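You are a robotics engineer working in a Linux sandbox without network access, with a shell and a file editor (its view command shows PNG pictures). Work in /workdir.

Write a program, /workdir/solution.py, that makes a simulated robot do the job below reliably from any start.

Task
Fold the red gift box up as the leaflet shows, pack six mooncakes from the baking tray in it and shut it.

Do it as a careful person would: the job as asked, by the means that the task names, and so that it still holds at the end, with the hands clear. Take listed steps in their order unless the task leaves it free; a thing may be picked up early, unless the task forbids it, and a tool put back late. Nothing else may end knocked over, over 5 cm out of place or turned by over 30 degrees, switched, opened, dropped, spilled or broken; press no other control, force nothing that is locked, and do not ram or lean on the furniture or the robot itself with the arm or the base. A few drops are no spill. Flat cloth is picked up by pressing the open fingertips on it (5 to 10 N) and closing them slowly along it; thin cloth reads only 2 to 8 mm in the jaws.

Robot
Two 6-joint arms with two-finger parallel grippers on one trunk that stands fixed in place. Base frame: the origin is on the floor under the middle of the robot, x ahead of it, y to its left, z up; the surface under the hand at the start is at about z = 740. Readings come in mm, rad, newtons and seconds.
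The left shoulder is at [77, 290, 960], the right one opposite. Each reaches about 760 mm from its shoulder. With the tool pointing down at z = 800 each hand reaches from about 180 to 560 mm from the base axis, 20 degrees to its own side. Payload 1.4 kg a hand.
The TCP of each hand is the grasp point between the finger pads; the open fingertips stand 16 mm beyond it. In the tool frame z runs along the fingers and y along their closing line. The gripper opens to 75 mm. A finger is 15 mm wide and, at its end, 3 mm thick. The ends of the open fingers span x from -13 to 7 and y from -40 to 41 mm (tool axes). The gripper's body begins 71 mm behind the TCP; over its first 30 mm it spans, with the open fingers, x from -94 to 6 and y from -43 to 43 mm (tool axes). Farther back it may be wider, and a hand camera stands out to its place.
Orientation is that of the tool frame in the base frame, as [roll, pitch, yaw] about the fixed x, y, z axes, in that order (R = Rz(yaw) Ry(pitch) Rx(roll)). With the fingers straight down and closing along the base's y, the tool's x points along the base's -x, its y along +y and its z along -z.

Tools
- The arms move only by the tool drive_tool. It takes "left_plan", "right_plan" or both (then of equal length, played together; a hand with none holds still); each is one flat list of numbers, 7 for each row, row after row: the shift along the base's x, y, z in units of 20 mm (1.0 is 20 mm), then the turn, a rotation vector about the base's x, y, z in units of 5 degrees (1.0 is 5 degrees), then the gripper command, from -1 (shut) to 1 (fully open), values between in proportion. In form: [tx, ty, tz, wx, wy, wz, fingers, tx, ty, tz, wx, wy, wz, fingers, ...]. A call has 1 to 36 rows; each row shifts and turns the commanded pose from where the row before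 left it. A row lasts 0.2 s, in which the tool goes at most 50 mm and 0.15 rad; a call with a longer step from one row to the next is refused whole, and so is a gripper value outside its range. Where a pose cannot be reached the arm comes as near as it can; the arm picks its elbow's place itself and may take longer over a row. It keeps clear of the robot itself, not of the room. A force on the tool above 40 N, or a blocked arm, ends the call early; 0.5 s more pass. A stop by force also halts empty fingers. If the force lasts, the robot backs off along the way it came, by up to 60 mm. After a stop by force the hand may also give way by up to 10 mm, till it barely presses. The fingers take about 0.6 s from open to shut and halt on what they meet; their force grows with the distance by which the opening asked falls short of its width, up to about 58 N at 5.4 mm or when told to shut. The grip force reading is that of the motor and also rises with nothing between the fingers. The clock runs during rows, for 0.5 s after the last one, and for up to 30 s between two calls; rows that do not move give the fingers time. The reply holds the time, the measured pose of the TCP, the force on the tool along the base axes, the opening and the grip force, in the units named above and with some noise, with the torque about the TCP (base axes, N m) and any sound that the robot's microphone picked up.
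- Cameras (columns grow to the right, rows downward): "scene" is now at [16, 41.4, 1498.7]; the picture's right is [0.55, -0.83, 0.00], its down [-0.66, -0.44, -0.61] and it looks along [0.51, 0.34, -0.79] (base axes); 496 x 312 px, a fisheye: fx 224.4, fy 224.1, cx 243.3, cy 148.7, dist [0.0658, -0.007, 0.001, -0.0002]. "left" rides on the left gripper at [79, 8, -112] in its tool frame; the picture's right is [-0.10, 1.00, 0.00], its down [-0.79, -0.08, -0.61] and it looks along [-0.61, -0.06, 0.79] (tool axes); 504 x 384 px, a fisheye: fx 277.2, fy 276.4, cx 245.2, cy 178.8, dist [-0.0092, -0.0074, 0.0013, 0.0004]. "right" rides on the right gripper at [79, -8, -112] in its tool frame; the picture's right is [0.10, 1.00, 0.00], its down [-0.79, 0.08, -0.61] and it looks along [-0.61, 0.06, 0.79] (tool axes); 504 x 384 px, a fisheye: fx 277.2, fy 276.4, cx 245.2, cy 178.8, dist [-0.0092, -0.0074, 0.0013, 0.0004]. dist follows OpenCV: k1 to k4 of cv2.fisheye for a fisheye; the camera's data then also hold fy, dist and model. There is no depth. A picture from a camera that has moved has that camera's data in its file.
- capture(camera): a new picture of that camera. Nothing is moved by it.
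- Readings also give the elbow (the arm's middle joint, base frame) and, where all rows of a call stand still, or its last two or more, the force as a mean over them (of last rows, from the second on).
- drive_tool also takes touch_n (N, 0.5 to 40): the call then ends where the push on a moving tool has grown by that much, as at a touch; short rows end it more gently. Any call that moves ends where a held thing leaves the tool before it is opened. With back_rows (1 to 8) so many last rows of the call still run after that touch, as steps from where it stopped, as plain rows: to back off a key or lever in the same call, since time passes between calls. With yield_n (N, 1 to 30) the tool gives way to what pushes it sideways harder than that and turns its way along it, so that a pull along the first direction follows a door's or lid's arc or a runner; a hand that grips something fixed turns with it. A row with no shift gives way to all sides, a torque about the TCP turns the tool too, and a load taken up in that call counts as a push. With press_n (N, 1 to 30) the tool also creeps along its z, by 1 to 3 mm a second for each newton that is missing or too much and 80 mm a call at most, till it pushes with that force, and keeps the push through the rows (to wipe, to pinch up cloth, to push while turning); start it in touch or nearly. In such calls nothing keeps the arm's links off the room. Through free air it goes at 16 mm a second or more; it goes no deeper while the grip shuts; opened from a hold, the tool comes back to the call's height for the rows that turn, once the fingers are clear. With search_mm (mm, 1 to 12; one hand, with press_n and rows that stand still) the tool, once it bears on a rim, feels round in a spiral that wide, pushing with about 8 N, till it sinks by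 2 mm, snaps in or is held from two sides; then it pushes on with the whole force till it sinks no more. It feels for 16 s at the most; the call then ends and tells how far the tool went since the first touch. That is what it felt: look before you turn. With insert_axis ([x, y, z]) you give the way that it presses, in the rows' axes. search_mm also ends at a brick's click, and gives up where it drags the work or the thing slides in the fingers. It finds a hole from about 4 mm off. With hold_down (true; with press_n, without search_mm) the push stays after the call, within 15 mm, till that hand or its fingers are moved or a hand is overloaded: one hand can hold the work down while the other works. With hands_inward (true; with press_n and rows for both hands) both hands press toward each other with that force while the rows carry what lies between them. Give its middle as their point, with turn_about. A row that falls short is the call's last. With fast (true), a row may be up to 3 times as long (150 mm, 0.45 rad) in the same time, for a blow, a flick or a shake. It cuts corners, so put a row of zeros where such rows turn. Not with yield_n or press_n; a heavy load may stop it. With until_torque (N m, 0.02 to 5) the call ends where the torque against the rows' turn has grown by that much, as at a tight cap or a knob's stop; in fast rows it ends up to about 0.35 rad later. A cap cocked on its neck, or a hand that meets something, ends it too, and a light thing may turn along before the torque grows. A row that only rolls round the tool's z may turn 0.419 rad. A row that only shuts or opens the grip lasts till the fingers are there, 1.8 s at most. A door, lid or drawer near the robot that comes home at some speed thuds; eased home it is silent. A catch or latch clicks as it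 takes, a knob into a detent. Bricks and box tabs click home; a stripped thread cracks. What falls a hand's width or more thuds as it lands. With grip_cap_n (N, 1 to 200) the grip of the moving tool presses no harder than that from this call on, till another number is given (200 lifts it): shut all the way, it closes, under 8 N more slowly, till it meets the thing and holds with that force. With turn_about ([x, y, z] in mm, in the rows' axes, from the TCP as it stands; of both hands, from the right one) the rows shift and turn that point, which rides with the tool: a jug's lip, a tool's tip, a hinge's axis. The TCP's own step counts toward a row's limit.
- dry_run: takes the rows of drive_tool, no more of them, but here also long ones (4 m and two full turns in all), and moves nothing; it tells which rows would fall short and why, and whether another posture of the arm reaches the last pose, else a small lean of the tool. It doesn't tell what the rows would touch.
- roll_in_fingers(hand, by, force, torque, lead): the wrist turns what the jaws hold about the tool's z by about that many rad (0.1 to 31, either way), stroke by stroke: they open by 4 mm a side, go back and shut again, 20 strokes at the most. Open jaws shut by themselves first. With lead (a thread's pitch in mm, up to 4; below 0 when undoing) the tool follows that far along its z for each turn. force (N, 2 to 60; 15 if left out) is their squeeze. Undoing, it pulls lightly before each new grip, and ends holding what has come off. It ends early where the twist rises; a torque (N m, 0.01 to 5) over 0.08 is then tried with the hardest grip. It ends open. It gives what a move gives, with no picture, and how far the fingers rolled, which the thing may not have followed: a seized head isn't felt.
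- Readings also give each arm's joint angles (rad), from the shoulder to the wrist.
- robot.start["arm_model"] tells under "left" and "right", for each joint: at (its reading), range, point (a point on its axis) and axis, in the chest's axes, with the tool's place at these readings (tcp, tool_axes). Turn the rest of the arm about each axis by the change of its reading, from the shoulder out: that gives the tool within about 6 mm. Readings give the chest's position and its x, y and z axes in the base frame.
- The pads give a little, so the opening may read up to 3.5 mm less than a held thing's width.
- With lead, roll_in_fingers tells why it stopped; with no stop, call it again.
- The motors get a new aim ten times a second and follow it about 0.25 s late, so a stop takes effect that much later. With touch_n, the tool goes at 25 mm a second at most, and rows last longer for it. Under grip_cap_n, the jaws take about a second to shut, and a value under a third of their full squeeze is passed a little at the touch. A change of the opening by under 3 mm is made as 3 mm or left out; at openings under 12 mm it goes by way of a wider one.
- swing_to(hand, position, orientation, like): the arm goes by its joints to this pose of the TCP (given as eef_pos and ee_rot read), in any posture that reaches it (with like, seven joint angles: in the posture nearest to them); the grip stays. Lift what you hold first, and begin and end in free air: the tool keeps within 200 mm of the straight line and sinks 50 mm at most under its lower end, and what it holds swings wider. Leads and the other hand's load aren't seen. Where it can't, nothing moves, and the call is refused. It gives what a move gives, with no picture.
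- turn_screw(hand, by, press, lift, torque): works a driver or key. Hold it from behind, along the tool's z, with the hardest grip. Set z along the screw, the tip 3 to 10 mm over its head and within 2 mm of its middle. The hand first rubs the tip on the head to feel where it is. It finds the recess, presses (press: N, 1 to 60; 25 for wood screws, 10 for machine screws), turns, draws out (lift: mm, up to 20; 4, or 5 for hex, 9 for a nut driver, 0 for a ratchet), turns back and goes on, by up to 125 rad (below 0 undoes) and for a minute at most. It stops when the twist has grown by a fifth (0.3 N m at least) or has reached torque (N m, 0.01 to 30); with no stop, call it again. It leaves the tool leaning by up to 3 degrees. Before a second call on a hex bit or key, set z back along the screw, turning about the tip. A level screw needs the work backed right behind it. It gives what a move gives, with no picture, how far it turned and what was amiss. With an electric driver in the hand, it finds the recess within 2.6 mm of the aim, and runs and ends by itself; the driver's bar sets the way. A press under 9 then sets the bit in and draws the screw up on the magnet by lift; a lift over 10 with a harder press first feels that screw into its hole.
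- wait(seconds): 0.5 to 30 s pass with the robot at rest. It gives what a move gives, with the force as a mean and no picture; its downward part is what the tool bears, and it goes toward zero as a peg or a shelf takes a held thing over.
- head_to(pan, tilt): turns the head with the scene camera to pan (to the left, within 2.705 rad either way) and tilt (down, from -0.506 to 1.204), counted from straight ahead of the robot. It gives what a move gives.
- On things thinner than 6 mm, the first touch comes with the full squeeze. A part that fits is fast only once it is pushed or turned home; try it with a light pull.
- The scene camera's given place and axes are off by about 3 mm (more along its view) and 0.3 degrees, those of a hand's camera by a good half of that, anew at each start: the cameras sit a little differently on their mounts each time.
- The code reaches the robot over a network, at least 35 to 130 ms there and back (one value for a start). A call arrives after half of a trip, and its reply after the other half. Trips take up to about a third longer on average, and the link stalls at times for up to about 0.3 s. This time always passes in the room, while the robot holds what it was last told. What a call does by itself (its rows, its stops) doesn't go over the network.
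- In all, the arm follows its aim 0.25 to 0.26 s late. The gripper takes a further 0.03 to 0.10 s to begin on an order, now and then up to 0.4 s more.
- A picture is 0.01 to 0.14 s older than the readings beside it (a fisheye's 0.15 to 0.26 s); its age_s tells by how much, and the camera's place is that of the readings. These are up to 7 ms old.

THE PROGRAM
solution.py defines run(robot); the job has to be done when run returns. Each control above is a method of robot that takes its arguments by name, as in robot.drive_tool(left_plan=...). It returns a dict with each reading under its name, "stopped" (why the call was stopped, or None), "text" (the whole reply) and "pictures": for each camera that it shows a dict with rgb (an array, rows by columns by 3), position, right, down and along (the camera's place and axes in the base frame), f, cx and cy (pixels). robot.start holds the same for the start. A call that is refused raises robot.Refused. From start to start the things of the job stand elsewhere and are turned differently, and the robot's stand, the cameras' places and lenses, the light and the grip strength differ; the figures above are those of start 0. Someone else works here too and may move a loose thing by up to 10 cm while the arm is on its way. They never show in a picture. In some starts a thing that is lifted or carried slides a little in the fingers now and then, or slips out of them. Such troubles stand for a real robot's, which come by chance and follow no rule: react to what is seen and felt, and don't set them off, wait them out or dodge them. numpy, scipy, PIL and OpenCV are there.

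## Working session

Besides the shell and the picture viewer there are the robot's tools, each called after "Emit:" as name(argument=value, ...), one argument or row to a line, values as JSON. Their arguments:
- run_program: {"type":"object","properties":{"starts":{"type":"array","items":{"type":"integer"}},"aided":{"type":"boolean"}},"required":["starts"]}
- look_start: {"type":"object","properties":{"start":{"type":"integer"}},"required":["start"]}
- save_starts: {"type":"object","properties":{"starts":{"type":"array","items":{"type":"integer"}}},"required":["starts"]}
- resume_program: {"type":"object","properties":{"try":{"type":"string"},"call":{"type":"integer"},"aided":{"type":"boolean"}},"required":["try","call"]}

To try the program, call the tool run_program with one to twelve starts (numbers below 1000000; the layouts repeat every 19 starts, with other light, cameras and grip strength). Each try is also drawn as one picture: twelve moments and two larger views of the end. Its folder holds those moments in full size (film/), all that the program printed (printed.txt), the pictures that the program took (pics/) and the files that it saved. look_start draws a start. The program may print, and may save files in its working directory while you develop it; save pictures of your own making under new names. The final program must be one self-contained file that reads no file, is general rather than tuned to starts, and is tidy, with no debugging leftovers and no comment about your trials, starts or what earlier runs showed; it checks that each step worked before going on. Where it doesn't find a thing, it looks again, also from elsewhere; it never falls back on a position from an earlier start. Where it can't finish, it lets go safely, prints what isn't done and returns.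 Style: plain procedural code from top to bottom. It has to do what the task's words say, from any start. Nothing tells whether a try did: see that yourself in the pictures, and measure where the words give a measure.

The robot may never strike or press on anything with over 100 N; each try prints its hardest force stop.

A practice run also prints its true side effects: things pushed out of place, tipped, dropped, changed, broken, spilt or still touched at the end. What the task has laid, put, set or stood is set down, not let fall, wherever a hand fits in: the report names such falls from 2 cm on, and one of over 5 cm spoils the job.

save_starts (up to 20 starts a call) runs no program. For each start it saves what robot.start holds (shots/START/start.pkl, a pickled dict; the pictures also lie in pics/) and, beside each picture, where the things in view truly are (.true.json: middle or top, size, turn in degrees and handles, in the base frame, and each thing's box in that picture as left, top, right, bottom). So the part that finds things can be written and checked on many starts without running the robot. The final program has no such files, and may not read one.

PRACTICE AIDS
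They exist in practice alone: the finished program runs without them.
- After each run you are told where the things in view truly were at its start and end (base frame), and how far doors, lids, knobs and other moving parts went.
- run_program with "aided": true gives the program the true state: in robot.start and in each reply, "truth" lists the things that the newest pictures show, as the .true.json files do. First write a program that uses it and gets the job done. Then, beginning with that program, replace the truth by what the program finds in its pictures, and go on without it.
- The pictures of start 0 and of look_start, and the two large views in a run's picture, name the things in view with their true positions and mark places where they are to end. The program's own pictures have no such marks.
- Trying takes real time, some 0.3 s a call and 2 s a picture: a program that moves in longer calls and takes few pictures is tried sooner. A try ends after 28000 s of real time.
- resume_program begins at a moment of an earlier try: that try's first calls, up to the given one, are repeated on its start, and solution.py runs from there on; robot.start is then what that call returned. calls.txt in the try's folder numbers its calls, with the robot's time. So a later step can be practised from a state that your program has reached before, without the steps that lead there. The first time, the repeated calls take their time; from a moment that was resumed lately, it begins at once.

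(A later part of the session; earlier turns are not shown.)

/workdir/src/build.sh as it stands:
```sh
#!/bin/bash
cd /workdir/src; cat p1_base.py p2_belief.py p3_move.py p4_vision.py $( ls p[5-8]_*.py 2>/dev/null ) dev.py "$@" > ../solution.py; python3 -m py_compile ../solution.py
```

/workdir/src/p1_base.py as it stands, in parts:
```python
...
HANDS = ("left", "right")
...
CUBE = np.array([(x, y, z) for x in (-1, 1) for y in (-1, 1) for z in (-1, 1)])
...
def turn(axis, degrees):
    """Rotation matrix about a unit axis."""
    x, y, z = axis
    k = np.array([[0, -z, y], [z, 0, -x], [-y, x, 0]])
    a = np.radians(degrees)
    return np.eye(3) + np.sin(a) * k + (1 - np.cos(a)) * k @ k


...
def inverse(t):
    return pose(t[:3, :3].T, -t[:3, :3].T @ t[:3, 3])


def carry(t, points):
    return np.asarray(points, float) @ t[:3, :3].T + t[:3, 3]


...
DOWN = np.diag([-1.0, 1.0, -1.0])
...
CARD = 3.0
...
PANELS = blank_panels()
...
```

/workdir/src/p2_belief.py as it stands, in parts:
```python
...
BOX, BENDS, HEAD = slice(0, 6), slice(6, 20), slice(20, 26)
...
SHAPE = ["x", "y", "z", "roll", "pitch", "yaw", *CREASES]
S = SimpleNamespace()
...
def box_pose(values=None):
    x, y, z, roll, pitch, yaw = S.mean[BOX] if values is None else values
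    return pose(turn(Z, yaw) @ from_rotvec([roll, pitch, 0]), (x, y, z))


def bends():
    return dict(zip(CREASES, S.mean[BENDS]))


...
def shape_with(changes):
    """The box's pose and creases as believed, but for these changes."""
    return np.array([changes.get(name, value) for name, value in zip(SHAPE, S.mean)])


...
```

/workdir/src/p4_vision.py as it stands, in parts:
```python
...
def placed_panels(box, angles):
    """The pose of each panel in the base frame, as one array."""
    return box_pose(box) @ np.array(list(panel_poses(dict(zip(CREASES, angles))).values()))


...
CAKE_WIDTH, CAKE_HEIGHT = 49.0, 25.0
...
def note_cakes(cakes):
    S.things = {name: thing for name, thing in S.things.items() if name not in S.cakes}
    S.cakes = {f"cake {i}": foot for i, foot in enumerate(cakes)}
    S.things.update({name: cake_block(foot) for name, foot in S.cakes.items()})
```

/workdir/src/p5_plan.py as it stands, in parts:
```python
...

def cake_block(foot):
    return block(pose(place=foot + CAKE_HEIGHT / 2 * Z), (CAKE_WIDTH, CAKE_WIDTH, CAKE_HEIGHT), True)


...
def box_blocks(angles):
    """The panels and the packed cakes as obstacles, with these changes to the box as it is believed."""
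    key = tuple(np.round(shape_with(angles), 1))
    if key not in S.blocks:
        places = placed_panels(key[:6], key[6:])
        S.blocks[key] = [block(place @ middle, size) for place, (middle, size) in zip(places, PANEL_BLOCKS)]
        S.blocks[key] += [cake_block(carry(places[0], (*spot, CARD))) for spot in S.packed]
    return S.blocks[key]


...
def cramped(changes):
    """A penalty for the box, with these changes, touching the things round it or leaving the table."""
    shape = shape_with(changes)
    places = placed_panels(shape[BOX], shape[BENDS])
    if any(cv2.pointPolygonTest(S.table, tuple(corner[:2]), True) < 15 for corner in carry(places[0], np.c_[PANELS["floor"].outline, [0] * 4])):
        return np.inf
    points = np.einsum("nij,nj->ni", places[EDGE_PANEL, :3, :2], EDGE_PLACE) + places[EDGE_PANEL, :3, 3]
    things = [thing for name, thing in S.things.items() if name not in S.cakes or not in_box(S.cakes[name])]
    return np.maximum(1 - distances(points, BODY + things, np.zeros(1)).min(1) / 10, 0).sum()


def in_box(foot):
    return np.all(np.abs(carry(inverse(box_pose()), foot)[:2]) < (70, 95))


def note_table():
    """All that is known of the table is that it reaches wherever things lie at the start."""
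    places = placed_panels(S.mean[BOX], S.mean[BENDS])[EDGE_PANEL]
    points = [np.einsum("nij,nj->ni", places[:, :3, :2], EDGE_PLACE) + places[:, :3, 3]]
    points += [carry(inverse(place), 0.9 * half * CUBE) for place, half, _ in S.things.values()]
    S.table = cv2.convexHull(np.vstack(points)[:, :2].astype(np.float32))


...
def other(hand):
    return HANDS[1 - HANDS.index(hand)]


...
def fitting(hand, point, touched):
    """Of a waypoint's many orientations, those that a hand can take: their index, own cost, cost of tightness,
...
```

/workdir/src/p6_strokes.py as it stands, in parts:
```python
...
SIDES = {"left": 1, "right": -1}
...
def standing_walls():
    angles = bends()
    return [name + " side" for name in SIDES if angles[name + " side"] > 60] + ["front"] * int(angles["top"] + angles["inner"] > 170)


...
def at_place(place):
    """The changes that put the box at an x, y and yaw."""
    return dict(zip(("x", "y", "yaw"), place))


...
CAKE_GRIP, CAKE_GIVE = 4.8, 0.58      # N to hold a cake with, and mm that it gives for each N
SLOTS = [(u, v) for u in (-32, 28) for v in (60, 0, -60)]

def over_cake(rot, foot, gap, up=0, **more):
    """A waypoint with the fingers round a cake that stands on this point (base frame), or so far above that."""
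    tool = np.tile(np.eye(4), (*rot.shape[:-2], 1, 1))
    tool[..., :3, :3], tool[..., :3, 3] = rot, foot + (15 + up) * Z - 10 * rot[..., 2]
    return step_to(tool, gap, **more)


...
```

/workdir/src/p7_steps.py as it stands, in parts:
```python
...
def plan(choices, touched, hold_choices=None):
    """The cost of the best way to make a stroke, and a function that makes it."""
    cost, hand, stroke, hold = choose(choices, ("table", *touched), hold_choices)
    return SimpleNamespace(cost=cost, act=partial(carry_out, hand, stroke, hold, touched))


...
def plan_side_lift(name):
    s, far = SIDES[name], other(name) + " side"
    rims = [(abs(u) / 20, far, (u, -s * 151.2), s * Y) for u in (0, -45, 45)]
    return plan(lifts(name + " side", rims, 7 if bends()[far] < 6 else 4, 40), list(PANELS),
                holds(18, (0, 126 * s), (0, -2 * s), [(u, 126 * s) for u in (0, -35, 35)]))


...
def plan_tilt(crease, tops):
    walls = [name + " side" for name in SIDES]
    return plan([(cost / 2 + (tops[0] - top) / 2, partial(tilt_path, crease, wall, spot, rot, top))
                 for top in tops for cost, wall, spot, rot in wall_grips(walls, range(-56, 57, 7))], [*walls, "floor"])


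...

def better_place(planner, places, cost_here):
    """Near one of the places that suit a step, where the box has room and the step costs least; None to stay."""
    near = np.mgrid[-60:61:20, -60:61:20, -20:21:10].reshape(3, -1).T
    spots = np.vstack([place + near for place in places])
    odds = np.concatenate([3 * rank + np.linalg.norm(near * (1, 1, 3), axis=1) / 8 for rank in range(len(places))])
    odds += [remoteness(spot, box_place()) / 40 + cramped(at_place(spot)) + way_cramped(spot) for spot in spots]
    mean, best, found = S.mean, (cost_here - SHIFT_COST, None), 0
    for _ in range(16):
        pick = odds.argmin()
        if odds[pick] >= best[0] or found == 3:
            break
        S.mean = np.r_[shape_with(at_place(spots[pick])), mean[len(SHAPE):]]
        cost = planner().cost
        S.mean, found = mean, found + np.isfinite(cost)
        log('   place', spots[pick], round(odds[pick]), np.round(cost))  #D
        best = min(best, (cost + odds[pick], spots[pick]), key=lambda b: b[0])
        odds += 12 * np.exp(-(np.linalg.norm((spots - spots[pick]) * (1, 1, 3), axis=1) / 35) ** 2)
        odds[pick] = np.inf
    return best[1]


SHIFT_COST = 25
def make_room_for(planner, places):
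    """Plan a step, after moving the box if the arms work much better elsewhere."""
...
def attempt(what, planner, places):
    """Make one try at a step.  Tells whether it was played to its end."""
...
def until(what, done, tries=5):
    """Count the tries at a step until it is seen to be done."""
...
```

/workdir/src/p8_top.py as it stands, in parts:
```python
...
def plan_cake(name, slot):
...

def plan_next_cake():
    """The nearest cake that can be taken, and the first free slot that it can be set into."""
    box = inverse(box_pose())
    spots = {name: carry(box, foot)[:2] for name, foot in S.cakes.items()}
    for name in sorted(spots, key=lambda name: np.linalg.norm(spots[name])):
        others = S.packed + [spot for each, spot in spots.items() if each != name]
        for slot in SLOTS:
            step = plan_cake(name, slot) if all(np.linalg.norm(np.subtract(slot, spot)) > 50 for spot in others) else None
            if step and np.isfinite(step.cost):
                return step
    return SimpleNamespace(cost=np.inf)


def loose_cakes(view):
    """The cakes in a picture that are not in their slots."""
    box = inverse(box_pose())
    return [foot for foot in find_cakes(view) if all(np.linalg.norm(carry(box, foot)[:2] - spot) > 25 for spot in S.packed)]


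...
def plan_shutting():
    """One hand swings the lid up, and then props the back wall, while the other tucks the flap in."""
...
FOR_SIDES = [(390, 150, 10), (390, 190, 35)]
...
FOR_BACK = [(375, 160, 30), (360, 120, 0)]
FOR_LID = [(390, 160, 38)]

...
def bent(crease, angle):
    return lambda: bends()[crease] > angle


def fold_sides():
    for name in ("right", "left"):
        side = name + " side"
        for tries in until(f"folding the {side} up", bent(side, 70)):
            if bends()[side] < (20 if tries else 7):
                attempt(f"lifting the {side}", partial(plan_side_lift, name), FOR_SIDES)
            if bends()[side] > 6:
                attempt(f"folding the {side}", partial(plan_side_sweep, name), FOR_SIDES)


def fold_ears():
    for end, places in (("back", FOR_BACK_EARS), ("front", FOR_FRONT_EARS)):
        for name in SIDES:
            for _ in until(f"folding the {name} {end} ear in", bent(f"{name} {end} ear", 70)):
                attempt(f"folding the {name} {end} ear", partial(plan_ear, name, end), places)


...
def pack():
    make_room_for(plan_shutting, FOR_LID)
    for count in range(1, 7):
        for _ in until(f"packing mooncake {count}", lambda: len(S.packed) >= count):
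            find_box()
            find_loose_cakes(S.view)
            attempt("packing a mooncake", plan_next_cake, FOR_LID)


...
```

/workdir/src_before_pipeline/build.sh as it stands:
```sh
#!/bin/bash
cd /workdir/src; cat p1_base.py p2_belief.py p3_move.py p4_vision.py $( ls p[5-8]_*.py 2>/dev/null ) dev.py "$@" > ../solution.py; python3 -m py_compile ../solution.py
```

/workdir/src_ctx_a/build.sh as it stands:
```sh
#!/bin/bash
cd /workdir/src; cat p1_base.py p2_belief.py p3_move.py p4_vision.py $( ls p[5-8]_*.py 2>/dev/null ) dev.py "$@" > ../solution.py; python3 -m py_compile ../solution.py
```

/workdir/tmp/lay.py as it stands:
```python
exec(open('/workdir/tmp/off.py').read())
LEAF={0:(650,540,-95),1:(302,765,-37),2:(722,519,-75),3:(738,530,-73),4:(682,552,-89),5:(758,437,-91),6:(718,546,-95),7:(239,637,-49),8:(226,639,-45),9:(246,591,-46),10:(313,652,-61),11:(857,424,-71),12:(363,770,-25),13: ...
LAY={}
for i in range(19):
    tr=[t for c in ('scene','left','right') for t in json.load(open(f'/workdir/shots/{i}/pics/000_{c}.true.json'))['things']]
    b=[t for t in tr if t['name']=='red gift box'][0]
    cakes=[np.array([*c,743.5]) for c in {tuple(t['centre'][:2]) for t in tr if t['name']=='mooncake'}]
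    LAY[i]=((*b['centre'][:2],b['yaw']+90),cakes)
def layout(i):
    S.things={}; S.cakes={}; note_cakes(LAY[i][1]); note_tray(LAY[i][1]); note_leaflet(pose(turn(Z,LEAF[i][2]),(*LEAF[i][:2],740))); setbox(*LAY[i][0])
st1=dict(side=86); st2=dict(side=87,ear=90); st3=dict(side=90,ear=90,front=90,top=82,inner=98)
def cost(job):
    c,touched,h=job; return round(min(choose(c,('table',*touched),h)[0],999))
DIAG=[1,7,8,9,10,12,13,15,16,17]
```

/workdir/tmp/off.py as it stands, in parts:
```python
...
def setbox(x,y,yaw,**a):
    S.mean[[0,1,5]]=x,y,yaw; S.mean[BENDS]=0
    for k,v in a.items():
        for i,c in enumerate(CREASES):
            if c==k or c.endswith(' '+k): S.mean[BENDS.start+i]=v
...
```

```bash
        S.calls += 1; S.last = a; b.call = S.calls; b.truth = truth(a); b.cakes = [t['centre'] for t in a.get('truth', []) if t['name'] == 'mooncake']
        pickle.dump(({k: v for k, v in vars(b).items() if k not in ('smooth', 'red', 'warm', 'rgb', 'hidden')}, np.packbits(b.hidden), S.mean, S.cov.astype(np.float32), cv2.imencode('.png', b.rgb)[1]), open(f'w{S.calls:03d}_{b.name}.pkl', 'wb'))
    elif kind == 'seen':
        fit, view = a, b; t = view.truth
        im = cv2.resize(view.rgb[:, :, ::-1], None, fx=2, fy=2, interpolation=cv2.INTER_CUBIC)
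        cs, _ = cv2.findContours(view.hidden.astype(np.uint8), cv2.RETR_LIST, cv2.CHAIN_APPROX_NONE)
        cv2.drawContours(im, [c * 2 for c in cs], -1, (200, 100, 0), 1)
        if fit is not None:
            for p, ok in zip(fit.pixels, fit.agree): cv2.circle(im, tuple(np.round(2 * p + .5).astype(int)), 1, (0, 255, 0) if ok else (0, 255, 255), -1)
            off = ' '.join(f'{short(k)}={v:.0f}/{t[k]:.0f}' for k, v in bends().items() if k in t and abs(v - t[k]) > 4)
            log(f"#{view.call} look {view.name} n={len(fit.agree)} ok={fit.agree.mean():.2f} chi={fit.surprise:.0f} mis={misfit(view, S.mean)} box", box_place(), 'err', box_place() - np.array(t['box'])[[0, 1, 3]] if 'box' in t else '', 'OFF ' + off if off else '', '|', tstr(t).partition(']')[2] if t else '')
            if view.name == 'scene': S.seen.update(t)
        cv2.putText(im, f'#{view.call}', (5, 25), 0, .8, (0, 255, 255), 2)
        cv2.imwrite(f'v{view.call:03d}_{view.name}.jpg', im)
def checkpoint(what):
    S.marks += 1
    pickle.dump({k: v for k, v in vars(S).items() if k not in ('robot', 'view', 'blocks', 'goal')}, open(f'state_{S.calls}.pkl', 'wb'))
    log('DONE', what, 'call', S.calls, 't', round(S.now['time']), '|', ' '.join(f'{short(k)}={v:.0f}' for k, v in S.seen.items() if k != 'box' and abs(v) > 2))
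def load_state(robot, path):
    vars(S).update(pickle.load(open(path, 'rb'))); S.robot = robot; S.blocks = {}; S.goal = {h: None for h in HANDS}
def show(best):
    c,h,st,ho=best
    if h is None: return 'NONE'
    d=lambda r: f"z{np.round(r[:,2],1)}x{np.round(r[:,0],1)}"
    rot=box_pose()[:3,:3].T@st()[2].tool[:3,:3]
    rim=[tuple(map(int,a)) for a in st.args if isinstance(a,tuple) and len(a)==2 and not isinstance(a[0],str)]
    return f"{c:4.0f} {st.func.__name__[:-5]} {h[0]} {rim[0] if rim else ''} {d(rot)}" + (f" hold {ho.args[:1+(ho.func is clamp_path)]} {d(ho.args[1+(ho.func is clamp_path)])}" if ho else '')
_carry_out = carry_out
def carry_out(hand, stroke, hold, touched):
    log('PLAN', show((0, hand, stroke, hold))); _carry_out(hand, stroke, hold, touched)
def peek(cam='scene'):
    S.last = S.robot.capture(camera=cam); S.calls += 1; log('peek', tstr())
def run(robot):
    try:
        import json
        resume = {tuple(k): v for k, v in json.load(open('/workdir/tmp/resume.json'))} if robot.start['time'] > 0 else {}
        key = (round(robot.start['time'], 1),)
        if robot.start['time'] > 0:
            path, first, last, S.stepwise = resume[key]; keep = S.stepwise; load_state(robot, path); S.stepwise = keep
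        else:
            begin(robot); first, last = 0, LAST_STAGE
        for stage in STAGES[first:last + 1]:
            stage(); checkpoint('STAGE ' + stage.__name__)
        log('FINISHED')
    except Exception: log(traceback.format_exc()[-700:]); log('FAILED')
LAST_STAGE = 6
E
./build.sh
cd ../tmp; sed -i 's/round(best\[k\])/round(float(np.min(best[k])))/' off.py
cat > dream.py <<'E'
exec(open('/workdir/tmp/lay.py').read())
import time
OUT=[]
VERB=os.environ.get('V')
def log(*a):
    if a[0]=='=====': OUT.append('\n  '+''.join(w[0] for w in a[1].split() if w not in('the','a')) if VERB else ' '+''.join(w[0] for w in a[1].split() if w not in('the','a')))
    elif a[0]=='MOVE': OUT.append(f'[>{tuple(map(int,a[2]))}]')
    elif a[0]=='TROUBLE': OUT.append('!!'); raise Failed('x')
    elif VERB and a[0]=='   place': OUT.append(f' {tuple(map(int,a[1]))}:{a[2]}+{a[3]}')
REST_OF={'side':(12,85),'front':(26,90),'back':(8,33),'wing':(47,100),'flap':(49,49)}
def carry_out(hand,stroke,hold,touched):
    ch=dict(stroke()[-1].angles); kind=stroke.func.__name__
    if hold: [ch.pop(k,0) for k in hold()[-1].angles]
    if kind=='tilt_path' and 'back' in ch: ch['back']=8
    if kind=='twist_path' and 'back' in ch: ch['back']=33
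    if kind in('drag_path','shove_path','shift_path'): OUT.append(kind[:3]+hand[0]+(str(tuple(int(v) for v in ch.values()))+f'c{cramped(ch):.0f}'))
    S.mean=S.mean.copy(); expect(ch,1)
def pack_cake(hand,stroke,name,slot):
    OUT.append(f'{hand[0]}{np.degrees(np.arccos(-stroke()[0].tool[2,2])):.0f}'); S.packed.append(slot); S.blocks={}; del S.cakes[name], S.things[name]
def shut_lid(*a): expect({'back':90,'lid':90},1)
def find_box(*a): pass
def find_loose_cakes(*a): pass
def checkpoint(*a): pass
_mr=make_room_for
def make_room_for(p,pl):
    s=_mr(p,pl); OUT.append(f':{s.cost:.0f}'); return s
S.view=None
for i in map(int,sys.argv[1:]):
    S.packed=[]; S.setbacks=0; layout(i); note_table(); OUT.clear(); t=time.time()
    try:
        for st in STAGES[1:]: st()
    except Failed: pass
    print(i,tuple(map(int,LAY[i][0])),''.join(OUT),f'{time.time()-t:.0f}s',flush=True)
E
(OMP_NUM_THREADS=1 timeout 560 python3 dream.py 3 7 13 > d1.txt 2>&1 &  OMP_NUM_THREADS=1 timeout 560 python3 dream.py 1 9 > d2.txt 2>&1; wait); cat d1.txt d2.txt
```

```text
lifting the left side: no pose of the hands fits
3 (357, 171, 8)  lrs:0 frs[>(390, 190, 35)]shol(351, 183, 33)c0:16 lls:inf!! 35s
lifting the left side: no pose of the hands fits
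7 (279, 132, 54)  lrs[>(330, 210, 20)]dral(323, 199, 54)c11[>(330, 210, 20)]shol(333, 188, 29)c1:12 frs:6 lls:inf!! 17s
lifting the left side: no pose of the hands fits
13 (252, 163, 36)  lrs[>(370, 210, 10)]dral(346, 200, 36)c0:28 frs:3 lls:inf!! 15s
lifting the left side: no pose of the hands fits
1 (365, 271, 16)  lrs:1 frs:7 lls:inf!! 13s
lifting the left side: no pose of the hands fits
9 (385, 110, 65)  lrs[>(390, 150, 10)]shor(332, 150, 40)c0[>(390, 150, 10)]shol(347, 121, 15)c0:6 frs:2 lls:inf!! 15s
```

```bash
cd /workdir/src; python3 - <<'E'
def sub(f,a,b,n=1):
    s=open(f).read(); assert s.count(a)>=1,(f,a); open(f,'w').write(s.replace(a,b) if n==0 else s.replace(a,b,n))
sub('p7_steps.py','''    s, far = SIDES[name], other(name) + " side"
''','''    s, far = SIDES[name], other(name) + " side"
    if far in standing_walls():
        return plan_tilt(name + " side", (50, 42))
''')
sub('p7_steps.py','''    walls = [name + " side" for name in SIDES]
    return plan([(cost / 2''','''    walls = [wall for wall in standing_walls() if wall != "front"]
    return plan([(cost / 2''')
sub('p7_steps.py','''        S.mean = np.r_[shape_with(at_place(spots[pick])), mean[len(SHAPE):]]
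        cost = planner().cost
        S.mean, found = mean, found + np.isfinite(cost)
''','''        cost = cost_if(at_place(spots[pick]), planner)
        found += np.isfinite(cost)
''')
sub('p7_steps.py','''    mean, best, found = S.mean, (cost_here - SHIFT_COST, None), 0''','''    best, found = (cost_here - SHIFT_COST, None), 0''')
sub('p7_steps.py','''def better_place(''','''def cost_if(changes, planner):
    """What a step would cost with these changes to the box."""
    mean = S.mean
    S.mean = np.r_[shape_with(changes), mean[len(SHAPE):]]
    cost, S.mean = planner().cost, mean
    return cost


def plan_ahead(*steps):
    """The cost of the worst of several steps, each given as the changes made till then and its planner."""
    worst = 0
    for changes, planner in steps:
        worst = max(worst, cost_if(changes, planner)) if np.isfinite(worst) else worst
    return SimpleNamespace(cost=worst)


def better_place(''')
s=open('p8_top.py').read()
a=s.index('def fold_sides'); b=s.index('def fold_ears')
s=s[:a]+'''def fold_sides():
    lifted = {"left side": 12, "right side": 12}
    make_room_for(partial(plan_ahead, ({}, partial(plan_side_lift, "left")), ({"left side": 12}, partial(plan_side_lift, "right")),
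                          *((lifted, partial(plan_side_sweep, name)) for name in SIDES)), FOR_SIDES)
    for name in SIDES:
        for _ in until(f"lifting the {name} side", bent(name + " side", 6)):
            attempt(f"lifting the {name} side", partial(plan_side_lift, name), FOR_SIDES)
    for name in SIDES:
        for tries in until(f"folding the {name} side up", bent(name + " side", 70)):
            if tries and bends()[name + " side"] < 20:
                attempt(f"lifting the {name} side", partial(plan_side_lift, name), FOR_SIDES)
            attempt(f"folding the {name} side", partial(plan_side_sweep, name), FOR_SIDES)


'''+s[b:]
open('p8_top.py','w').write(s)
E
./build.sh; cd ../tmp
(V=1 OMP_NUM_THREADS=1 timeout 560 python3 dream.py 3 7  > d1.txt 2>&1 &  OMP_NUM_THREADS=1 timeout 560 python3 dream.py 1 9 13 > d2.txt 2>&1; wait); cat d1.txt d2.txt
```

```text
3 (357, 171, 8) :10
  lls:10
  lrs:1
  fls:0
  frs:1
  flbe:12
  frbe:18
  flfe:14
  frfe:17
  sfw:23
  rfw (405, 170, 35):3+2.0[>(405, 170, 35)]shil(405, 170, 35)c0:2
  sbw:14
  slw:2
  flw (345, 120, 0):3+8.0 (360, 190, 20):5+21.0 (385, 120, 10):10+12.0[>(345, 120, 0)]shil(345, 120, 0)c0:8
  srw:6
  frw:9
  fbw:6
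  ff (390, 160, 38):3+5.0[>(390, 160, 38)]shil(390, 160, 38)c0:5:17
  pm:8l8
  pm:13l16
  pm:9l8
  pm:15l24
  pm:16l32
  pm:14r32
  sl:17 142s
packing a mooncake: no pose of the hands fits
7 (279, 132, 54)  (350, 210, 35):12+23.0 (390, 250, 35):16+19.0 (330, 190, 45):17+inf (330, 230, 15):19+17.0[>(350, 210, 35)]dral(350, 210, 54)c6[>(350, 210, 35)]shol(357, 201, 35)c6:19
  lls:11
  lrs (390, 150, 10):2+2.0 (390, 190, 35):4+12.0[>(390, 150, 10)]shol(371, 170, 10)c0:1
  fls:2
  frs:0
  flbe:12
  frbe:24
  flfe:11
  frfe:11
  sfw:6
  rfw (405, 170, 35):2+7.0 (450, 130, 10):5+inf (385, 170, 15):9+inf[>(405, 170, 35)]shil(405, 170, 35)c0:7
  sbw:15
  slw:2
  flw (345, 120, 0):3+7.0 (360, 190, 20):5+23.0 (385, 120, 10):10+12.0[>(345, 120, 0)]shil(345, 120, 0)c0:7
  srw:4
  frw:13
  fbw:6
  ff (390, 160, 38):3+inf (350, 140, 28):10+11.0 (410, 160, 18):11+inf (410, 120, 38):12+6.0 (370, 200, 28):12+inf (350, 160, 48):12+inf (430, 200, 38):13+16.0[>(410, 120, 38)]shil(410, 120, 38)c0:6:19
  pm:22r40
  pm:26r16
  pm:21l32
  pm (390, 160, 38):1+20.0 (410, 120, 38):8+inf (350, 140, 28):10+15.0 (430, 180, 28):10+22.0[>(390, 160, 38)]shil(390, 160, 38)c0:20l0
  pm (390, 160, 38):0+inf (350, 140, 38):9+18.0 (430, 180, 38):9+inf (370, 200, 28):10+22.0 (410, 120, 48):10+inf (370, 200, 48):10+inf (410, 120, 28):10+24.0[>(350, 140, 38)]shil(350, 140, 38)c0:18r40
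  pm (390, 160, 38):1+inf (350, 140, 38):8+inf (370, 200, 28):10+inf (410, 120, 48):10+inf (430, 160, 28):10+inf (390, 200, 48):10+inf (370, 140, 18):11+inf (350, 160, 58):12+inf (390, 100, 28):12+inf (330, 200, 38):13+inf (350, 100, 48):14+inf (430, 200, 38):14+inf (410, 160, 58):14+inf (450, 120, 38):15+inf (330, 100, 28):15+inf (410, 200, 18):15+inf:inf!! 177s
packing a mooncake: no pose of the hands fits
1 (365, 271, 16) [>(370, 230, 35)]shol(376, 240, 25)c0[>(370, 230, 35)]shol(373, 245, 35)c0[>(370, 230, 35)]dral(370, 230, 35)c0:20 lls:18 lrs:7 fls:3 frs:12 flbe:13 frbe:25 flfe:32 frfe:13 sfw:21 rfw:23 sbw:10 slw:0 flw[>(360, 190, 20)]shil(360, 190, 20)c0:21 srw[>(310, 310, -10)]shil(310, 310, -10)c0:3 frw:8 fbw[>(375, 160, 30)]shil(375, 160, 30)c0:10 ff:7:17 pm:8l8 pm:14l8 pm:3l24 pm:8r32 pm:inf!! 166s
9 (385, 110, 65) [>(390, 150, 10)]shor(332, 150, 40)c0[>(390, 150, 10)]shol(347, 121, 15)c0:9 lls:2 lrs:3 fls:0 frs:1 flbe:11 frbe:15 flfe:15 frfe:11 sfw:7 rfw[>(425, 170, 35)]shil(425, 170, 35)c0:9 sbw:14 slw[>(345, 120, 0)]shil(345, 120, 0)c0:0 flw:7 srw:4 frw:13 fbw:6 ff[>(330, 100, 18)]shil(330, 100, 18)c0:8:25 pm:18r16 pm:15r16 pm:22r40 pm:17r32 pm:13r24 pm:21r40 sl:25 185s
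```

```bash
cd /workdir/tmp; cat > m8.py <<'E'
exec(open('/workdir/tmp/lay.py').read())
packing=dict(side=90,ear=90,front=90,top=82,inner=98,back=33,wing=100,flap=49)
def leans(hand,foot,gap,touched):
    out=[]
    for lean in range(-48,57,4):
        rots=np.array([turn(Z,yaw)@turn(Y,-lean)@DOWN for yaw in range(0,360,10)])
        if len(fitting(hand,over_cake(rots,foot,gap),touched)[0]): out.append(lean)
    pos=[l for l in out if l>=0]; neg=[l for l in out if l<0]
    return (f'{pos[0]}..{pos[-1]}' if pos else '')+(f'/{neg[0]}..{neg[-1]}' if neg else '')
for i in range(19):
    layout(i); setbox(390,160,38,**packing); row=[]
    for n in sorted(S.cakes,key=lambda n:np.linalg.norm(S.cakes[n][:2]-(300,100))):
        f=S.cakes[n]; row.append(f"({f[0]:.0f},{f[1]:.0f})"+' '.join(h[0]+l for h in HANDS for l in [leans(h,f,66,('table',n,'tray'))] if l)); del S.things[n]
    print(i,' | '.join(row))
S.things={}
for place in ((390,160,38),(360,130,38),(345,120,0),(390,100,30)):
    setbox(*place,**packing); print(place,' | '.join(' '.join(h[0]+leans(h,carry(box_pose(),(*s,3)),55,('table','floor')) for h in HANDS) for s in SLOTS))
E
python3 m8.py
```

```text
0 (327,-86)l0..52/-24..-4 r0..52/-44..-4 | (407,-87)l0..52/-28..-4 r0..52/-44..-4 | (487,-89)l24..52/-28..-24 r0..48/-44..-4 | (325,-166)l0..52/-24..-4 r0..52/-44..-4 | (405,-167)l24..48 r0..52/-44..-4 | (485,-169)l36..48 r0..52/-44..-4
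1 (454,15)l0..52/-44..-4 r0..52/-32..-4 | (523,56)l0..48/-32..-4 r24..48 | (495,-54)l20..52/-44..-20 r0..52/-32..-4 | (564,-13)l28..48/-36..-36 r24..48 | (536,-122)l36..52 r0..52/-44..-4 | (605,-82)l44..48 r24..52/-36..-28
2 (330,-66)l0..52/-24..-4 r0..52/-44..-4 | (410,-74)l0..52/-36..-4 r0..52/-36..-4 | (322,-145)l0..52/-36..-4 r0..52/-44..-4 | (489,-82)l24..52/-28..-20 r0..48/-44..-4 | (402,-154)l20..48/-36..-16 r0..52/-44..-4 | (481,-162)l36..48 r0..52/-44..-4
3 (305,-79)l0..52/-28..-4 r0..52/-44..-4 | (385,-70)l0..52/-32..-4 r0..52/-44..-4 | (464,-61)l0..52/-44..-4 r0..52/-32..-4 | (314,-158)l0..48/-20..-4 r0..52/-44..-4 | (394,-149)l20..48/-20..-12 r0..52/-44..-4 | (473,-140)l28..48 r0..52/-44..-4
4 (348,-87)l0..52/-24..-4 r0..52/-44..-4 | (428,-86)l0..52/-44..-4 r0..52/-36..-4 | (349,-167)l16..52/-24..-12 r0..52/-44..-4 | (508,-85)l28..52 r0..48/-44..-4 | (429,-166)l28..48 r0..52/-44..-4 | (509,-165)l40..48 r0..52/-44..-4
5 (366,-108)l0..52/-32..-4 r0..52/-44..-4 | (446,-111)l20..52/-44..-12 r0..52/-44..-4 | (364,-188)l24..52/-28..-20 r0..52/-44..-4 | (526,-113)l32..52 r0..52/-44..-4 | (444,-190)l32..48 r0..52/-44..-4 | (524,-193)l48..48 r0..52/-44..-4
6 (348,-83)l0..52/-24..-4 r0..52/-44..-4 | (428,-81)l0..52/-32..-4 r0..52/-36..-4 | (349,-163)l16..52/-24..-4 r0..52/-44..-4 | (508,-80)l24..52/-36..-28 r0..48/-44..-4 | (429,-161)l28..48/-32..-32 r0..52/-44..-4 | (509,-160)l40..48 r0..52/-44..-4
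7 (444,-21)l0..52/-32..-4 r0..52/-32..-4 | (391,-81)l0..52/-36..-4 r0..52/-44..-4 | (497,38)l0..48/-36..-4 r16..48/-20..-12 | (504,-74)l24..48 r0..52/-36..-4 | (451,-134)l24..52/-36..-28 r0..52/-44..-4 | (557,-15)l24..48/-36..-32 r24..52/-36..-24
8 (429,-20)l0..52/-44..-4 r0..52/-32..-4 | (490,32)l0..48/-36..-4 r16..48/-24..-8 | (481,-81)l20..52/-44..-16 r0..52/-36..-4 | (542,-29)l24..52/-44..-32 r16..48/-28..-12 | (533,-142)l40..52 r0..52/-44..-4 | (594,-90)l44..48 r24..52/-36..-20
9 (497,-111)l28..52 r0..52/-44..-4 | (552,-52)l28..52 r16..52/-44..-8 | (555,-166)l48..48 r0..52/-36..-4 | (610,-107)l48..48 r24..48 | (613,-220)r20..52/-44..-12 | (668,-162)r32..48
10 (519,-35)l20..52/-44..-16 r0..52/-28..-4 | (584,12)l28..52 r32..52 | (565,-100)l40..52 r16..52/-36..-4 | (630,-53)l44..48 r32..48 | (612,-165)r20..52/-44..-16 | (677,-118)r40..48
11 (380,-136)l0..52/-20..-4 r0..52/-44..-4 | (460,-131)l24..52/-44..-32 r0..52/-44..-4 | (385,-215)l32..52 r0..52/-44..-4 | (540,-126)l40..52 r0..52/-44..-4 | (465,-211)l40..48 r0..52/-44..-4 | (545,-206)r0..52/-44..-4
12 (491,24)l0..52/-44..-4 r0..52/-24..-4 | (548,80)l0..48/-36..-4 r32..48 | (547,-33)l28..52/-44..-44 r20..52/-44..-12 | (605,136)l20..48/-32..-24 | (604,23)l32..48 r36..52 | (661,79)l40..48
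13 (437,-20)l0..52/-32..-4 r0..52/-32..-4 | (383,-80)l0..52/-36..-4 r0..52/-44..-4 | (496,-74)l24..52/-36..-20 r0..48/-36..-4 | (443,-133)l24..52/-36..-20 r0..52/-36..-4 | (556,-127)l40..52 r0..52/-36..-4 | (503,-187)l44..52 r0..52/-44..-4
14 (307,-108)l0..52/-36..-4 r0..52/-44..-4 | (387,-112)l0..52/-36..-4 r0..52/-40..-4 | (467,-116)l24..52/-44..-32 r0..52/-44..-4 | (303,-188)l16..48/-20..-4 r0..52/-44..-4 | (383,-192)l24..48/-36..-36 r0..52/-44..-4 | (463,-196)l36..48 r0..52/-44..-4
15 (423,-89)l0..52/-44..-4 r0..52/-44..-4 | (490,-47)l16..52/-44..-12 r0..52/-32..-4 | (465,-157)l32..52 r0..52/-36..-4 | (533,-114)l36..52 r0..48/-36..-4 | (508,-225)r0..52/-44..-4 | (576,-182)r0..52/-44..-4
16 (490,-65)l20..52/-24..-24 r0..52/-28..-4 | (433,-121)l20..52/-40..-16 r0..52/-44..-4 | (547,-9)l24..52/-44..-20 r20..52/-20..-20 | (546,-122)l40..48 r0..52/-36..-4 | (490,-178)l40..52 r0..52/-44..-4 | (603,-65)l40..48 r28..52
17 (460,-44)l0..52/-44..-4 r0..52/-32..-4 | (519,10)l16..52/-36..-4 r20..52/-20..-8 | (578,64)l20..48/-36..-20 r36..48 | (514,-103)l32..52 r0..52/-44..-4 | (573,-49)l32..48 r20..52/-40..-20 | (632,4)l40..48 r40..48
18 (317,-82)l0..52/-28..-4 r0..52/-44..-4 | (397,-75)l0..52/-32..-4 r0..52/-44..-4 | (477,-68)l20..52/-44..-16 r0..52/-32..-4 | (324,-162)l0..52/-20..-4 r0..52/-44..-4 | (404,-155)l20..48/-20..-16 r0..52/-44..-4 | (484,-148)l32..48 r0..52/-44..-4
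(390, 160, 38) l0..28/-36..-4 r28..28 | l0..52/-20..-4 r12..32 | l0..44/-40..-4 r12..12 | l0..52/-40..-4 r32..52 | l0..52/-20..-4 r28..52 | l4..52 r28..52
(360, 130, 38) l0..0/-36..-4 r/-24..-4 | l0..52/-20..-4 r0..44/-20..-4 | l0..44/-40..-4 r0..12/-4..-4 | l0..52/-40..-4 r24..52/-40..-28 | l0..52/-20..-4 r16..52/-20..-4 | l4..52 r0..52/-36..-4
(345, 120, 0) l0..12/-36..-4 r32..40/-40..-4 | l0..52/-24..-4 r0..52/-20..-4 | l0..40/-40..-4 r0..12/-16..-4 | l0..52/-40..-4 r24..48 | l0..52/-20..-4 r0..52/-16..-4 | l4..52 r0..52/-20..-4
(390, 100, 30) l0..28/-32..-4 r0..28/-40..-8 | l0..52/-24..-4 r0..52/-20..-4 | l0..44/-40..-4 r0..28/-8..-4 | l0..52/-40..-4 r20..52/-20..-20 | l0..52/-20..-4 r16..52/-20..-4 | l4..52 r0..52/-20..-4
```

```bash
cd /workdir/src; python3 - <<'E'
def sub(f,a,b,n=1):
    s=open(f).read(); assert s.count(a)>=1,(f,a); open(f,'w').write(s.replace(a,b) if n==0 else s.replace(a,b,n))
sub('p4_vision.py','cake_block(foot) for name','cake_block(foot, CAKE_WIDTH) for name')
sub('p5_plan.py','def cake_block(foot):','def cake_block(foot, width):')
sub('p5_plan.py','(CAKE_WIDTH, CAKE_WIDTH, CAKE_HEIGHT), True)','(width, width, CAKE_HEIGHT), True)')
sub('p5_plan.py','(*spot, CARD))) for','(*spot, CARD)), CAKE_WIDTH - 4) for')
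E
./build.sh; cd ../tmp; cat > m9.py <<'E'
exec(open('/workdir/tmp/lay.py').read())
import time
packing=dict(side=90,ear=90,front=90,top=82,inner=98,back=33,wing=100,flap=49)
def trial(i,place,sign,slots):
    layout(i); S.packed=[]; setbox(*place,**packing); out=''
    for k in range(6):
        box=inverse(box_pose()); spots={n:carry(box,f)[:2] for n,f in S.cakes.items()}; st=None
        for n in sorted(spots,key=lambda n:sign*np.linalg.norm(spots[n])):
            for sl in slots:
                if sl in S.packed: continue
                p=plan_cake(n,sl)
                if np.isfinite(p.cost): st=p; break
            if st: break
        if not st: return out+' !!'
        h,stroke,n,sl=st.act.args
        out+=f' {h[0]}{np.degrees(np.arccos(-stroke()[0].tool[2,2])):.0f}s{SLOTS.index(sl)}:{st.cost:.0f}'; S.packed.append(sl); S.blocks={}; del S.cakes[n],S.things[n]
    return out
for i in map(int,sys.argv[1:]):
    for place in ((390,160,38),(390,110,35)):
        t=time.time(); print(i,place,'near',trial(i,place,1,SLOTS),'| far',trial(i,place,-1,SLOTS[3:]+SLOTS[:3]),f'{time.time()-t:.0f}s',flush=True)
E
(OMP_NUM_THREADS=1 timeout 570 python3 m9.py 1 7 9 10 5 > d1.txt 2>&1 &  OMP_NUM_THREADS=1 timeout 570 python3 m9.py 12 17 16 11 3 > d2.txt 2>&1; wait); cat d1.txt d2.txt
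```

```text
1 (390, 160, 38) near  l8s0:5 l8s1:3 l32s2:14 l32s3:15 r32s4:13 r32s5:17 | far  r40s3:18 l40s4:9 l32s5:8 r16s1:4 l0s0:19 l8s2:13 5s
1 (390, 110, 35) near  l0s0:7 r8s1:8 l32s2:15 r32s3:14 r32s4:13 !! | far  r32s3:8 r24s4:2 l32s5:8 l24s0:16 l8s1:9 !! 8s
7 (390, 160, 38) near  l8s0:2 l8s1:4 l8s2:12 l32s3:15 l32s4:13 l32s5:14 | far  l32s3:15 l32s4:4 l32s5:8 l0s0:9 l0s1:8 l32s2:14 7s
7 (390, 110, 35) near  l0s0:18 r8s1:7 r8s2:13 l32s3:14 r24s4:7 r24s5:14 | far  r32s3:8 r24s4:2 l32s5:8 l0s0:10 r8s1:7 !! 10s
9 (390, 160, 38) near  r24s1:5 l32s2:14 r40s3:18 r32s4:13 r32s5:17 !! | far  r40s3:18 r40s4:15 r32s5:17 r32s1:16 l32s2:14 !! 4s
9 (390, 110, 35) near  r24s0:16 r8s1:7 r32s3:14 r24s2:16 r40s4:15 r24s5:14 | far  r32s3:8 r40s4:13 r24s5:14 r32s1:19 r24s0:16 r24s2:16 4s
10 (390, 160, 38) near  r16s1:4 l32s2:14 r40s3:18 r40s4:15 r32s5:17 !! | far  r40s3:19 r32s4:13 r32s5:17 l32s1:10 l32s2:14 !! 5s
10 (390, 110, 35) near  l24s0:16 l32s1:19 r24s2:16 r40s3:17 r24s4:7 !! | far  r40s3:18 r24s4:2 r40s5:28 r24s0:16 l32s1:19 l32s2:15 3s
5 (390, 160, 38) near  l8s0:3 l24s1:11 l40s2:19 l32s3:15 r32s4:13 r32s5:17 | far  r40s3:18 l40s4:9 l32s5:8 r16s1:4 l32s2:14 l0s0:17 6s
5 (390, 110, 35) near  l8s0:4 r8s1:7 r24s2:16 l32s3:14 r24s4:7 r24s5:14 | far  r32s3:8 r24s4:2 l32s5:8 r24s0:16 r8s1:7 l8s2:12 7s
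12 (390, 160, 38) near  l8s0:2 l8s1:10 l40s2:21 l32s3:15 l40s4:15 !! | far  l40s4:27 l40s3:18 l32s5:8 l24s1:22 l32s2:14 l0s0:19 5s
Traceback (most recent call last):
  File "/workdir/tmp/m9.py", line 20, in <module>
    t=time.time(); print(i,place,'near',trial(i,place,1,SLOTS),'| far',trial(i,place,-1,SLOTS[3:]+SLOTS[:3]),f'{time.time()-t:.0f}s',flush=True)
                                                                       ~~~~~^^^^^^^^^^^^^^^^^^^^^^^^^^^^^^^^
  File "/workdir/tmp/m9.py", line 11, in trial
    p=plan_cake(n,sl)
  File "<string>", line 1938, in plan_cake
  File "<string>", line 1097, in fitting
  File "<string>", line 985, in room_from_things
IndexError: boolean index did not match indexed array along axis 2; size of axis is 28 but size of corresponding boolean axis is 25
```

```bash
cd /workdir/src; python3 - <<'E'
def sub(f,a,b,n=1):
    s=open(f).read(); assert s.count(a)>=1,(f,a); open(f,'w').write(s.replace(a,b) if n==0 else s.replace(a,b,n))
sub('p5_plan.py','key = tuple(np.round(shape_with(angles), 1))','key = (*np.round(shape_with(angles), 1), *S.packed)')
sub('p5_plan.py','placed_panels(key[:6], key[6:])','placed_panels(key[BOX], key[BENDS])')
sub('p6_strokes.py','SLOTS = [(u, v) for u in (-32, 28) for v in (60, 0, -60)]','SLOTS = [(u, v) for u in (28, -32) for v in (60, -60, 0)]')
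s=open('p8_top.py').read()
a=s.index('def plan_next_cake'); b=s.index('def loose_cakes')
s=s[:a]+'''def plan_packing(budget=None):
    """The first step of an order in which the cakes can be packed, the farthest first and one that lies astray in the
    box before all.  Each cake that the search finds no way for adds to the cost."""
    box, budget, cakes, things = inverse(box_pose()), budget or [30], S.cakes, S.things
    spots = {name: carry(box, foot)[:2] for name, foot in cakes.items()}
    best = SimpleNamespace(cost=np.inf if cakes and len(S.packed) < 6 else 0)
    for name in sorted(spots, key=lambda name: (not in_box(cakes[name]), -np.linalg.norm(spots[name]))):
        others = S.packed + [spot for each, spot in spots.items() if each != name]
        for slot in SLOTS:
            if best.cost < 100 or budget[0] <= 0 or any(np.linalg.norm(np.subtract(slot, spot)) < 50 for spot in others):
                continue
            step = plan_cake(name, slot)
            budget[0] -= 1
            if np.isfinite(step.cost):
                S.cakes, S.things = ({each: value for each, value in known.items() if each != name} for known in (cakes, things))
                S.packed.append(slot)
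                step.cost = max(step.cost, min(plan_packing(budget).cost, 100 * len(S.cakes)))
                S.cakes, S.things = cakes, things
                S.packed.pop()
                best = min(best, step, key=lambda each: each.cost)
    return best


'''+s[b:]
s=s.replace('''    S.packed.append(slot)
    S.blocks = {}
''','''    S.packed.append(slot)
''')
s=s.replace('make_room_for(plan_shutting, FOR_LID)','make_room_for(partial(plan_ahead, ({}, plan_shutting), ({}, plan_packing)), FOR_LID)').replace('plan_next_cake','plan_packing')
s=s.replace('FOR_LID = [(390, 160, 38)]','FOR_LID = [(390, 140, 38)]')
open('p8_top.py','w').write(s)
E
./build.sh; cd ../tmp; cat > m9.py <<'E'
exec(open('/workdir/tmp/lay.py').read())
import time
packing=dict(side=90,ear=90,front=90,top=82,inner=98,back=33,wing=100,flap=49)
for i in map(int,sys.argv[1:]):
    row=[]
    for place in ((390,170,38),(390,140,38),(390,110,38),(365,140,38),(415,140,38)):
        t=time.time(); S.packed=[]; layout(i); note_table(); setbox(*place,**packing); b=[30]; row.append(f'c{cramped({}):.0f} {plan_packing(b).cost:.0f}/{30-b[0]} lid{plan_shutting().cost:.0f}')
    print(i,' | '.join(row),flush=True)
E
(OMP_NUM_THREADS=1 timeout 570 python3 m9.py 1 7 9 10 5 8 > d1.txt 2>&1 &  OMP_NUM_THREADS=1 timeout 570 python3 m9.py 12 17 16 11 3 13 > d2.txt 2>&1; wait); cat d1.txt d2.txt
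```

```text
1 c25 18/7 lid25 | c106 18/8 lid19 | c96 16/8 lid18 | c51 17/7 lid19 | c124 17/8 lid21
7 c6 15/7 lid26 | c65 15/6 lid19 | c119 15/6 lid18 | c28 10/6 lid19 | c75 15/7 lid21
9 c0 100/30 lid25 | c0 100/30 lid19 | c0 100/30 lid18 | c0 100/30 lid18 | c0 100/30 lid21
10 c0 100/30 lid22 | c0 100/30 lid19 | c0 100/30 lid17 | c0 100/30 lid18 | c0 100/30 lid21
5 cinf 18/8 lid25 | cinf 18/8 lid19 | cinf 17/8 lid18 | cinf 17/8 lid19 | c0 17/8 lid21
8 c0 18/7 lid25 | c76 18/7 lid19 | c125 17/7 lid18 | c29 17/7 lid19 | c80 17/7 lid21
12 c1 22/8 lid25 | c70 200/30 lid19 | cinf 400/30 lid18 | cinf 100/30 lid19 | c109 200/30 lid21
17 c0 22/6 lid23 | c0 22/7 lid19 | cinf 25/7 lid18 | cinf 20/7 lid19 | c19 25/6 lid21
16 c0 22/6 lid23 | c0 22/6 lid19 | c0 22/6 lid18 | c0 22/6 lid18 | c0 22/6 lid21
11 c0 18/10 lid25 | c0 18/10 lid19 | c0 15/10 lid18 | cinf 17/10 lid19 | c0 17/7 lid21
3 c0 13/6 lid25 | c0 13/6 lid19 | c21 11/6 lid18 | c0 11/6 lid19 | c0 12/6 lid21
13 c0 18/7 lid23 | c38 18/7 lid19 | c63 11/7 lid18 | c5 12/7 lid18 | c46 17/7 lid22
```

```bash
cd /workdir/src; python3 - <<'E'
def sub(f,a,b,n=1):
    s=open(f).read(); assert s.count(a)>=1,(f,a); open(f,'w').write(s.replace(a,b) if n==0 else s.replace(a,b,n))
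sub('p5_plan.py','True) < 15 for corner in carry(places[0], np.c_[PANELS["floor"].outline, [0] * 4]))','False) < 0 for corner in carry(places[0], CUBE * (60, 75, 0)))')
sub('p6_strokes.py','for v in (60, -60, 0)]','for v in (60, 0, -60)]')
sub('p8_top.py','budget or [30]','budget or [40]')
sub('p8_top.py','FOR_LID = [(390, 140, 38)]','FOR_LID = [(385, 150, 38)]')
E
./build.sh; cd ../tmp; sed -i 's/\[30\]/[40]/; s/30-b/40-b/' m9.py
(OMP_NUM_THREADS=1 timeout 570 python3 m9.py 9 5 > d1.txt 2>&1 &  OMP_NUM_THREADS=1 timeout 570 python3 m9.py 10 12 > d2.txt 2>&1; wait); cat d1.txt d2.txt
```

```text
9 c0 100/40 lid25 | c0 100/40 lid19 | c0 100/40 lid18 | c0 100/40 lid18 | c0 100/40 lid21
5 c0 18/8 lid25 | c0 18/8 lid19 | c0 17/8 lid18 | c0 17/8 lid19 | c0 17/8 lid21
10 c0 100/40 lid22 | c0 100/40 lid19 | c0 100/40 lid17 | c0 100/40 lid18 | c0 100/40 lid21
12 c1 22/9 lid25 | c70 200/40 lid19 | c83 300/40 lid18 | c8 100/40 lid19 | c109 200/40 lid21
```

```bash
cd /workdir/tmp; cat > m10.py <<'E'
exec(open('/workdir/tmp/lay.py').read())
packing=dict(side=90,ear=90,front=90,top=82,inner=98,back=33,wing=100,flap=49)
_pc=plan_cake
def plan_cake(n,s):
    p=_pc(n,s); print(f'{len(S.packed)}:{n[-1]}s{SLOTS.index(s)}={p.cost:.0f}',end=' '); return p
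for i in (9,10):
    S.packed=[]; layout(i); note_table(); setbox(390,110,38,**packing); print({n[-1]:tuple(map(int,f[:2])) for n,f in S.cakes.items()}); plan_packing(); print()
E
python3 m10.py
```

```text
{'0': (610, -107), '1': (668, -162), '2': (497, -111), '3': (613, -220), '4': (552, -52), '5': (555, -166)}
0:3s0=8 1:1s1=15 2:5s2=9 3:0s3=inf 3:0s4=16 4:2s3=inf 4:2s5=11 5:4s3=inf 4:4s3=inf 4:4s5=19 5:2s3=inf 3:0s5=inf 3:2s3=inf 3:2s4=0 4:0s3=inf 4:0s5=inf 4:4s3=inf 4:4s5=19 5:0s3=inf 3:2s5=11 4:0s3=inf 4:0s4=16 5:4s3=inf 4:4s3=inf 4:4s4=12 5:0s3=inf 3:4s3=inf 3:4s4=5 4:0s3=inf 4:0s5=inf 4:2s3=inf 4:2s5=11 5:0s3=inf 3:4s5=15 4:0s3=inf 4:0s4=16 5:2s3=inf 4:2s3=inf 4:2s4=6 5:0s3=inf 
{'0': (584, 12), '1': (565, -100), '2': (519, -35), '3': (630, -53), '4': (677, -118), '5': (612, -165)}
0:4s0=19 1:5s1=2 2:3s2=inf 2:3s3=inf 2:3s4=inf 2:3s5=inf 2:1s2=9 3:3s3=inf 3:3s4=inf 3:3s5=inf 3:0s3=inf 3:0s4=6 4:3s3=inf 4:3s5=inf 4:2s3=inf 4:2s5=14 5:3s3=inf 3:0s5=13 4:3s3=inf 4:3s4=inf 4:2s3=inf 4:2s4=10 5:3s3=inf 3:2s3=inf 3:2s4=1 4:3s3=inf 4:3s5=inf 4:0s3=inf 4:0s5=14 5:3s3=inf 3:2s5=13 4:3s3=inf 4:3s4=inf 4:0s3=inf 4:0s4=13 5:3s3=inf 2:1s3=inf 2:1s4=5 3:3s2=inf 3:3s3=inf 
```

```bash
cd /workdir/src; python3 - <<'E'
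s=open('p8_top.py').read()
old=s[s.index('    for name in sorted(spots, key=lambda name: (not in_box'):s.index('            step = plan_cake(name, slot)')]
s=s.replace(old,'''    for slot in SLOTS:
        for name in sorted(spots, key=lambda name: (not in_box(cakes[name]), -np.linalg.norm(spots[name]))):
            others = S.packed + [spot for each, spot in spots.items() if each != name]
            if best.cost < 100 or budget[0] <= 0 or any(np.linalg.norm(np.subtract(slot, spot)) < 50 for spot in others):
                continue
''')
open('p8_top.py','w').write(s)
E
./build.sh; cd ../tmp; cat > m10.py <<'E'
exec(open('/workdir/tmp/lay.py').read())
packing=dict(side=90,ear=90,front=90,top=82,inner=98,back=33,wing=100,flap=49)
ALL=list(SLOTS)
for i in map(int,sys.argv[1:]):
  for place in ((390,120,38),(385,160,38)) if i!=12 else ((390,170,38),(370,200,38)):
    row=[]
    for order in ((3,0,1,2,5,4),(3,0,2,5,1,4),(3,5,0,2,1,4),(3,0,4,1,5,2),(0,3,2,5,1,4)):
        SLOTS=[ALL[k] for k in order]
        S.packed=[]; layout(i); note_table(); setbox(*place,**packing); b=[40]; row.append(f'{plan_packing(b).cost:.0f}/{40-b[0]}')
    print(i,place,row,flush=True)
E
(OMP_NUM_THREADS=1 timeout 570 python3 m10.py 9 5 17 1 > d1.txt 2>&1 &  OMP_NUM_THREADS=1 timeout 570 python3 m10.py 10 12 16 > d2.txt 2>&1; wait); cat d1.txt d2.txt
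```

```text
9 (390, 120, 38) ['100/40', '100/40', '100/40', '100/40', '100/40']
9 (385, 160, 38) ['100/40', '100/40', '100/40', '100/40', '100/40']
5 (390, 120, 38) ['15/10', '15/10', '15/10', '15/10', '15/10']
5 (385, 160, 38) ['18/10', '18/10', '18/11', '19/10', '18/10']
17 (390, 120, 38) ['25/10', '25/10', '25/11', '25/10', '25/9']
17 (385, 160, 38) ['17/9', '22/9', '20/9', '27/9', '22/8']
1 (390, 120, 38) ['18/11', '18/11', '18/12', '18/11', '18/10']
1 (385, 160, 38) ['18/10', '18/10', '18/11', '18/10', '18/9']
10 (390, 120, 38) ['100/40', '100/40', '100/40', '100/40', '100/40']
10 (385, 160, 38) ['100/40', '100/40', '100/40', '100/40', '100/40']
12 (390, 170, 38) ['22/11', '22/12', '22/11', '27/11', '22/11']
12 (370, 200, 38) ['18/10', '18/10', '18/10', '20/10', '18/9']
16 (390, 120, 38) ['16/9', '15/10', '15/9', '15/9', '22/9']
16 (385, 160, 38) ['18/9', '18/10', '18/9', '18/9', '22/9']
```

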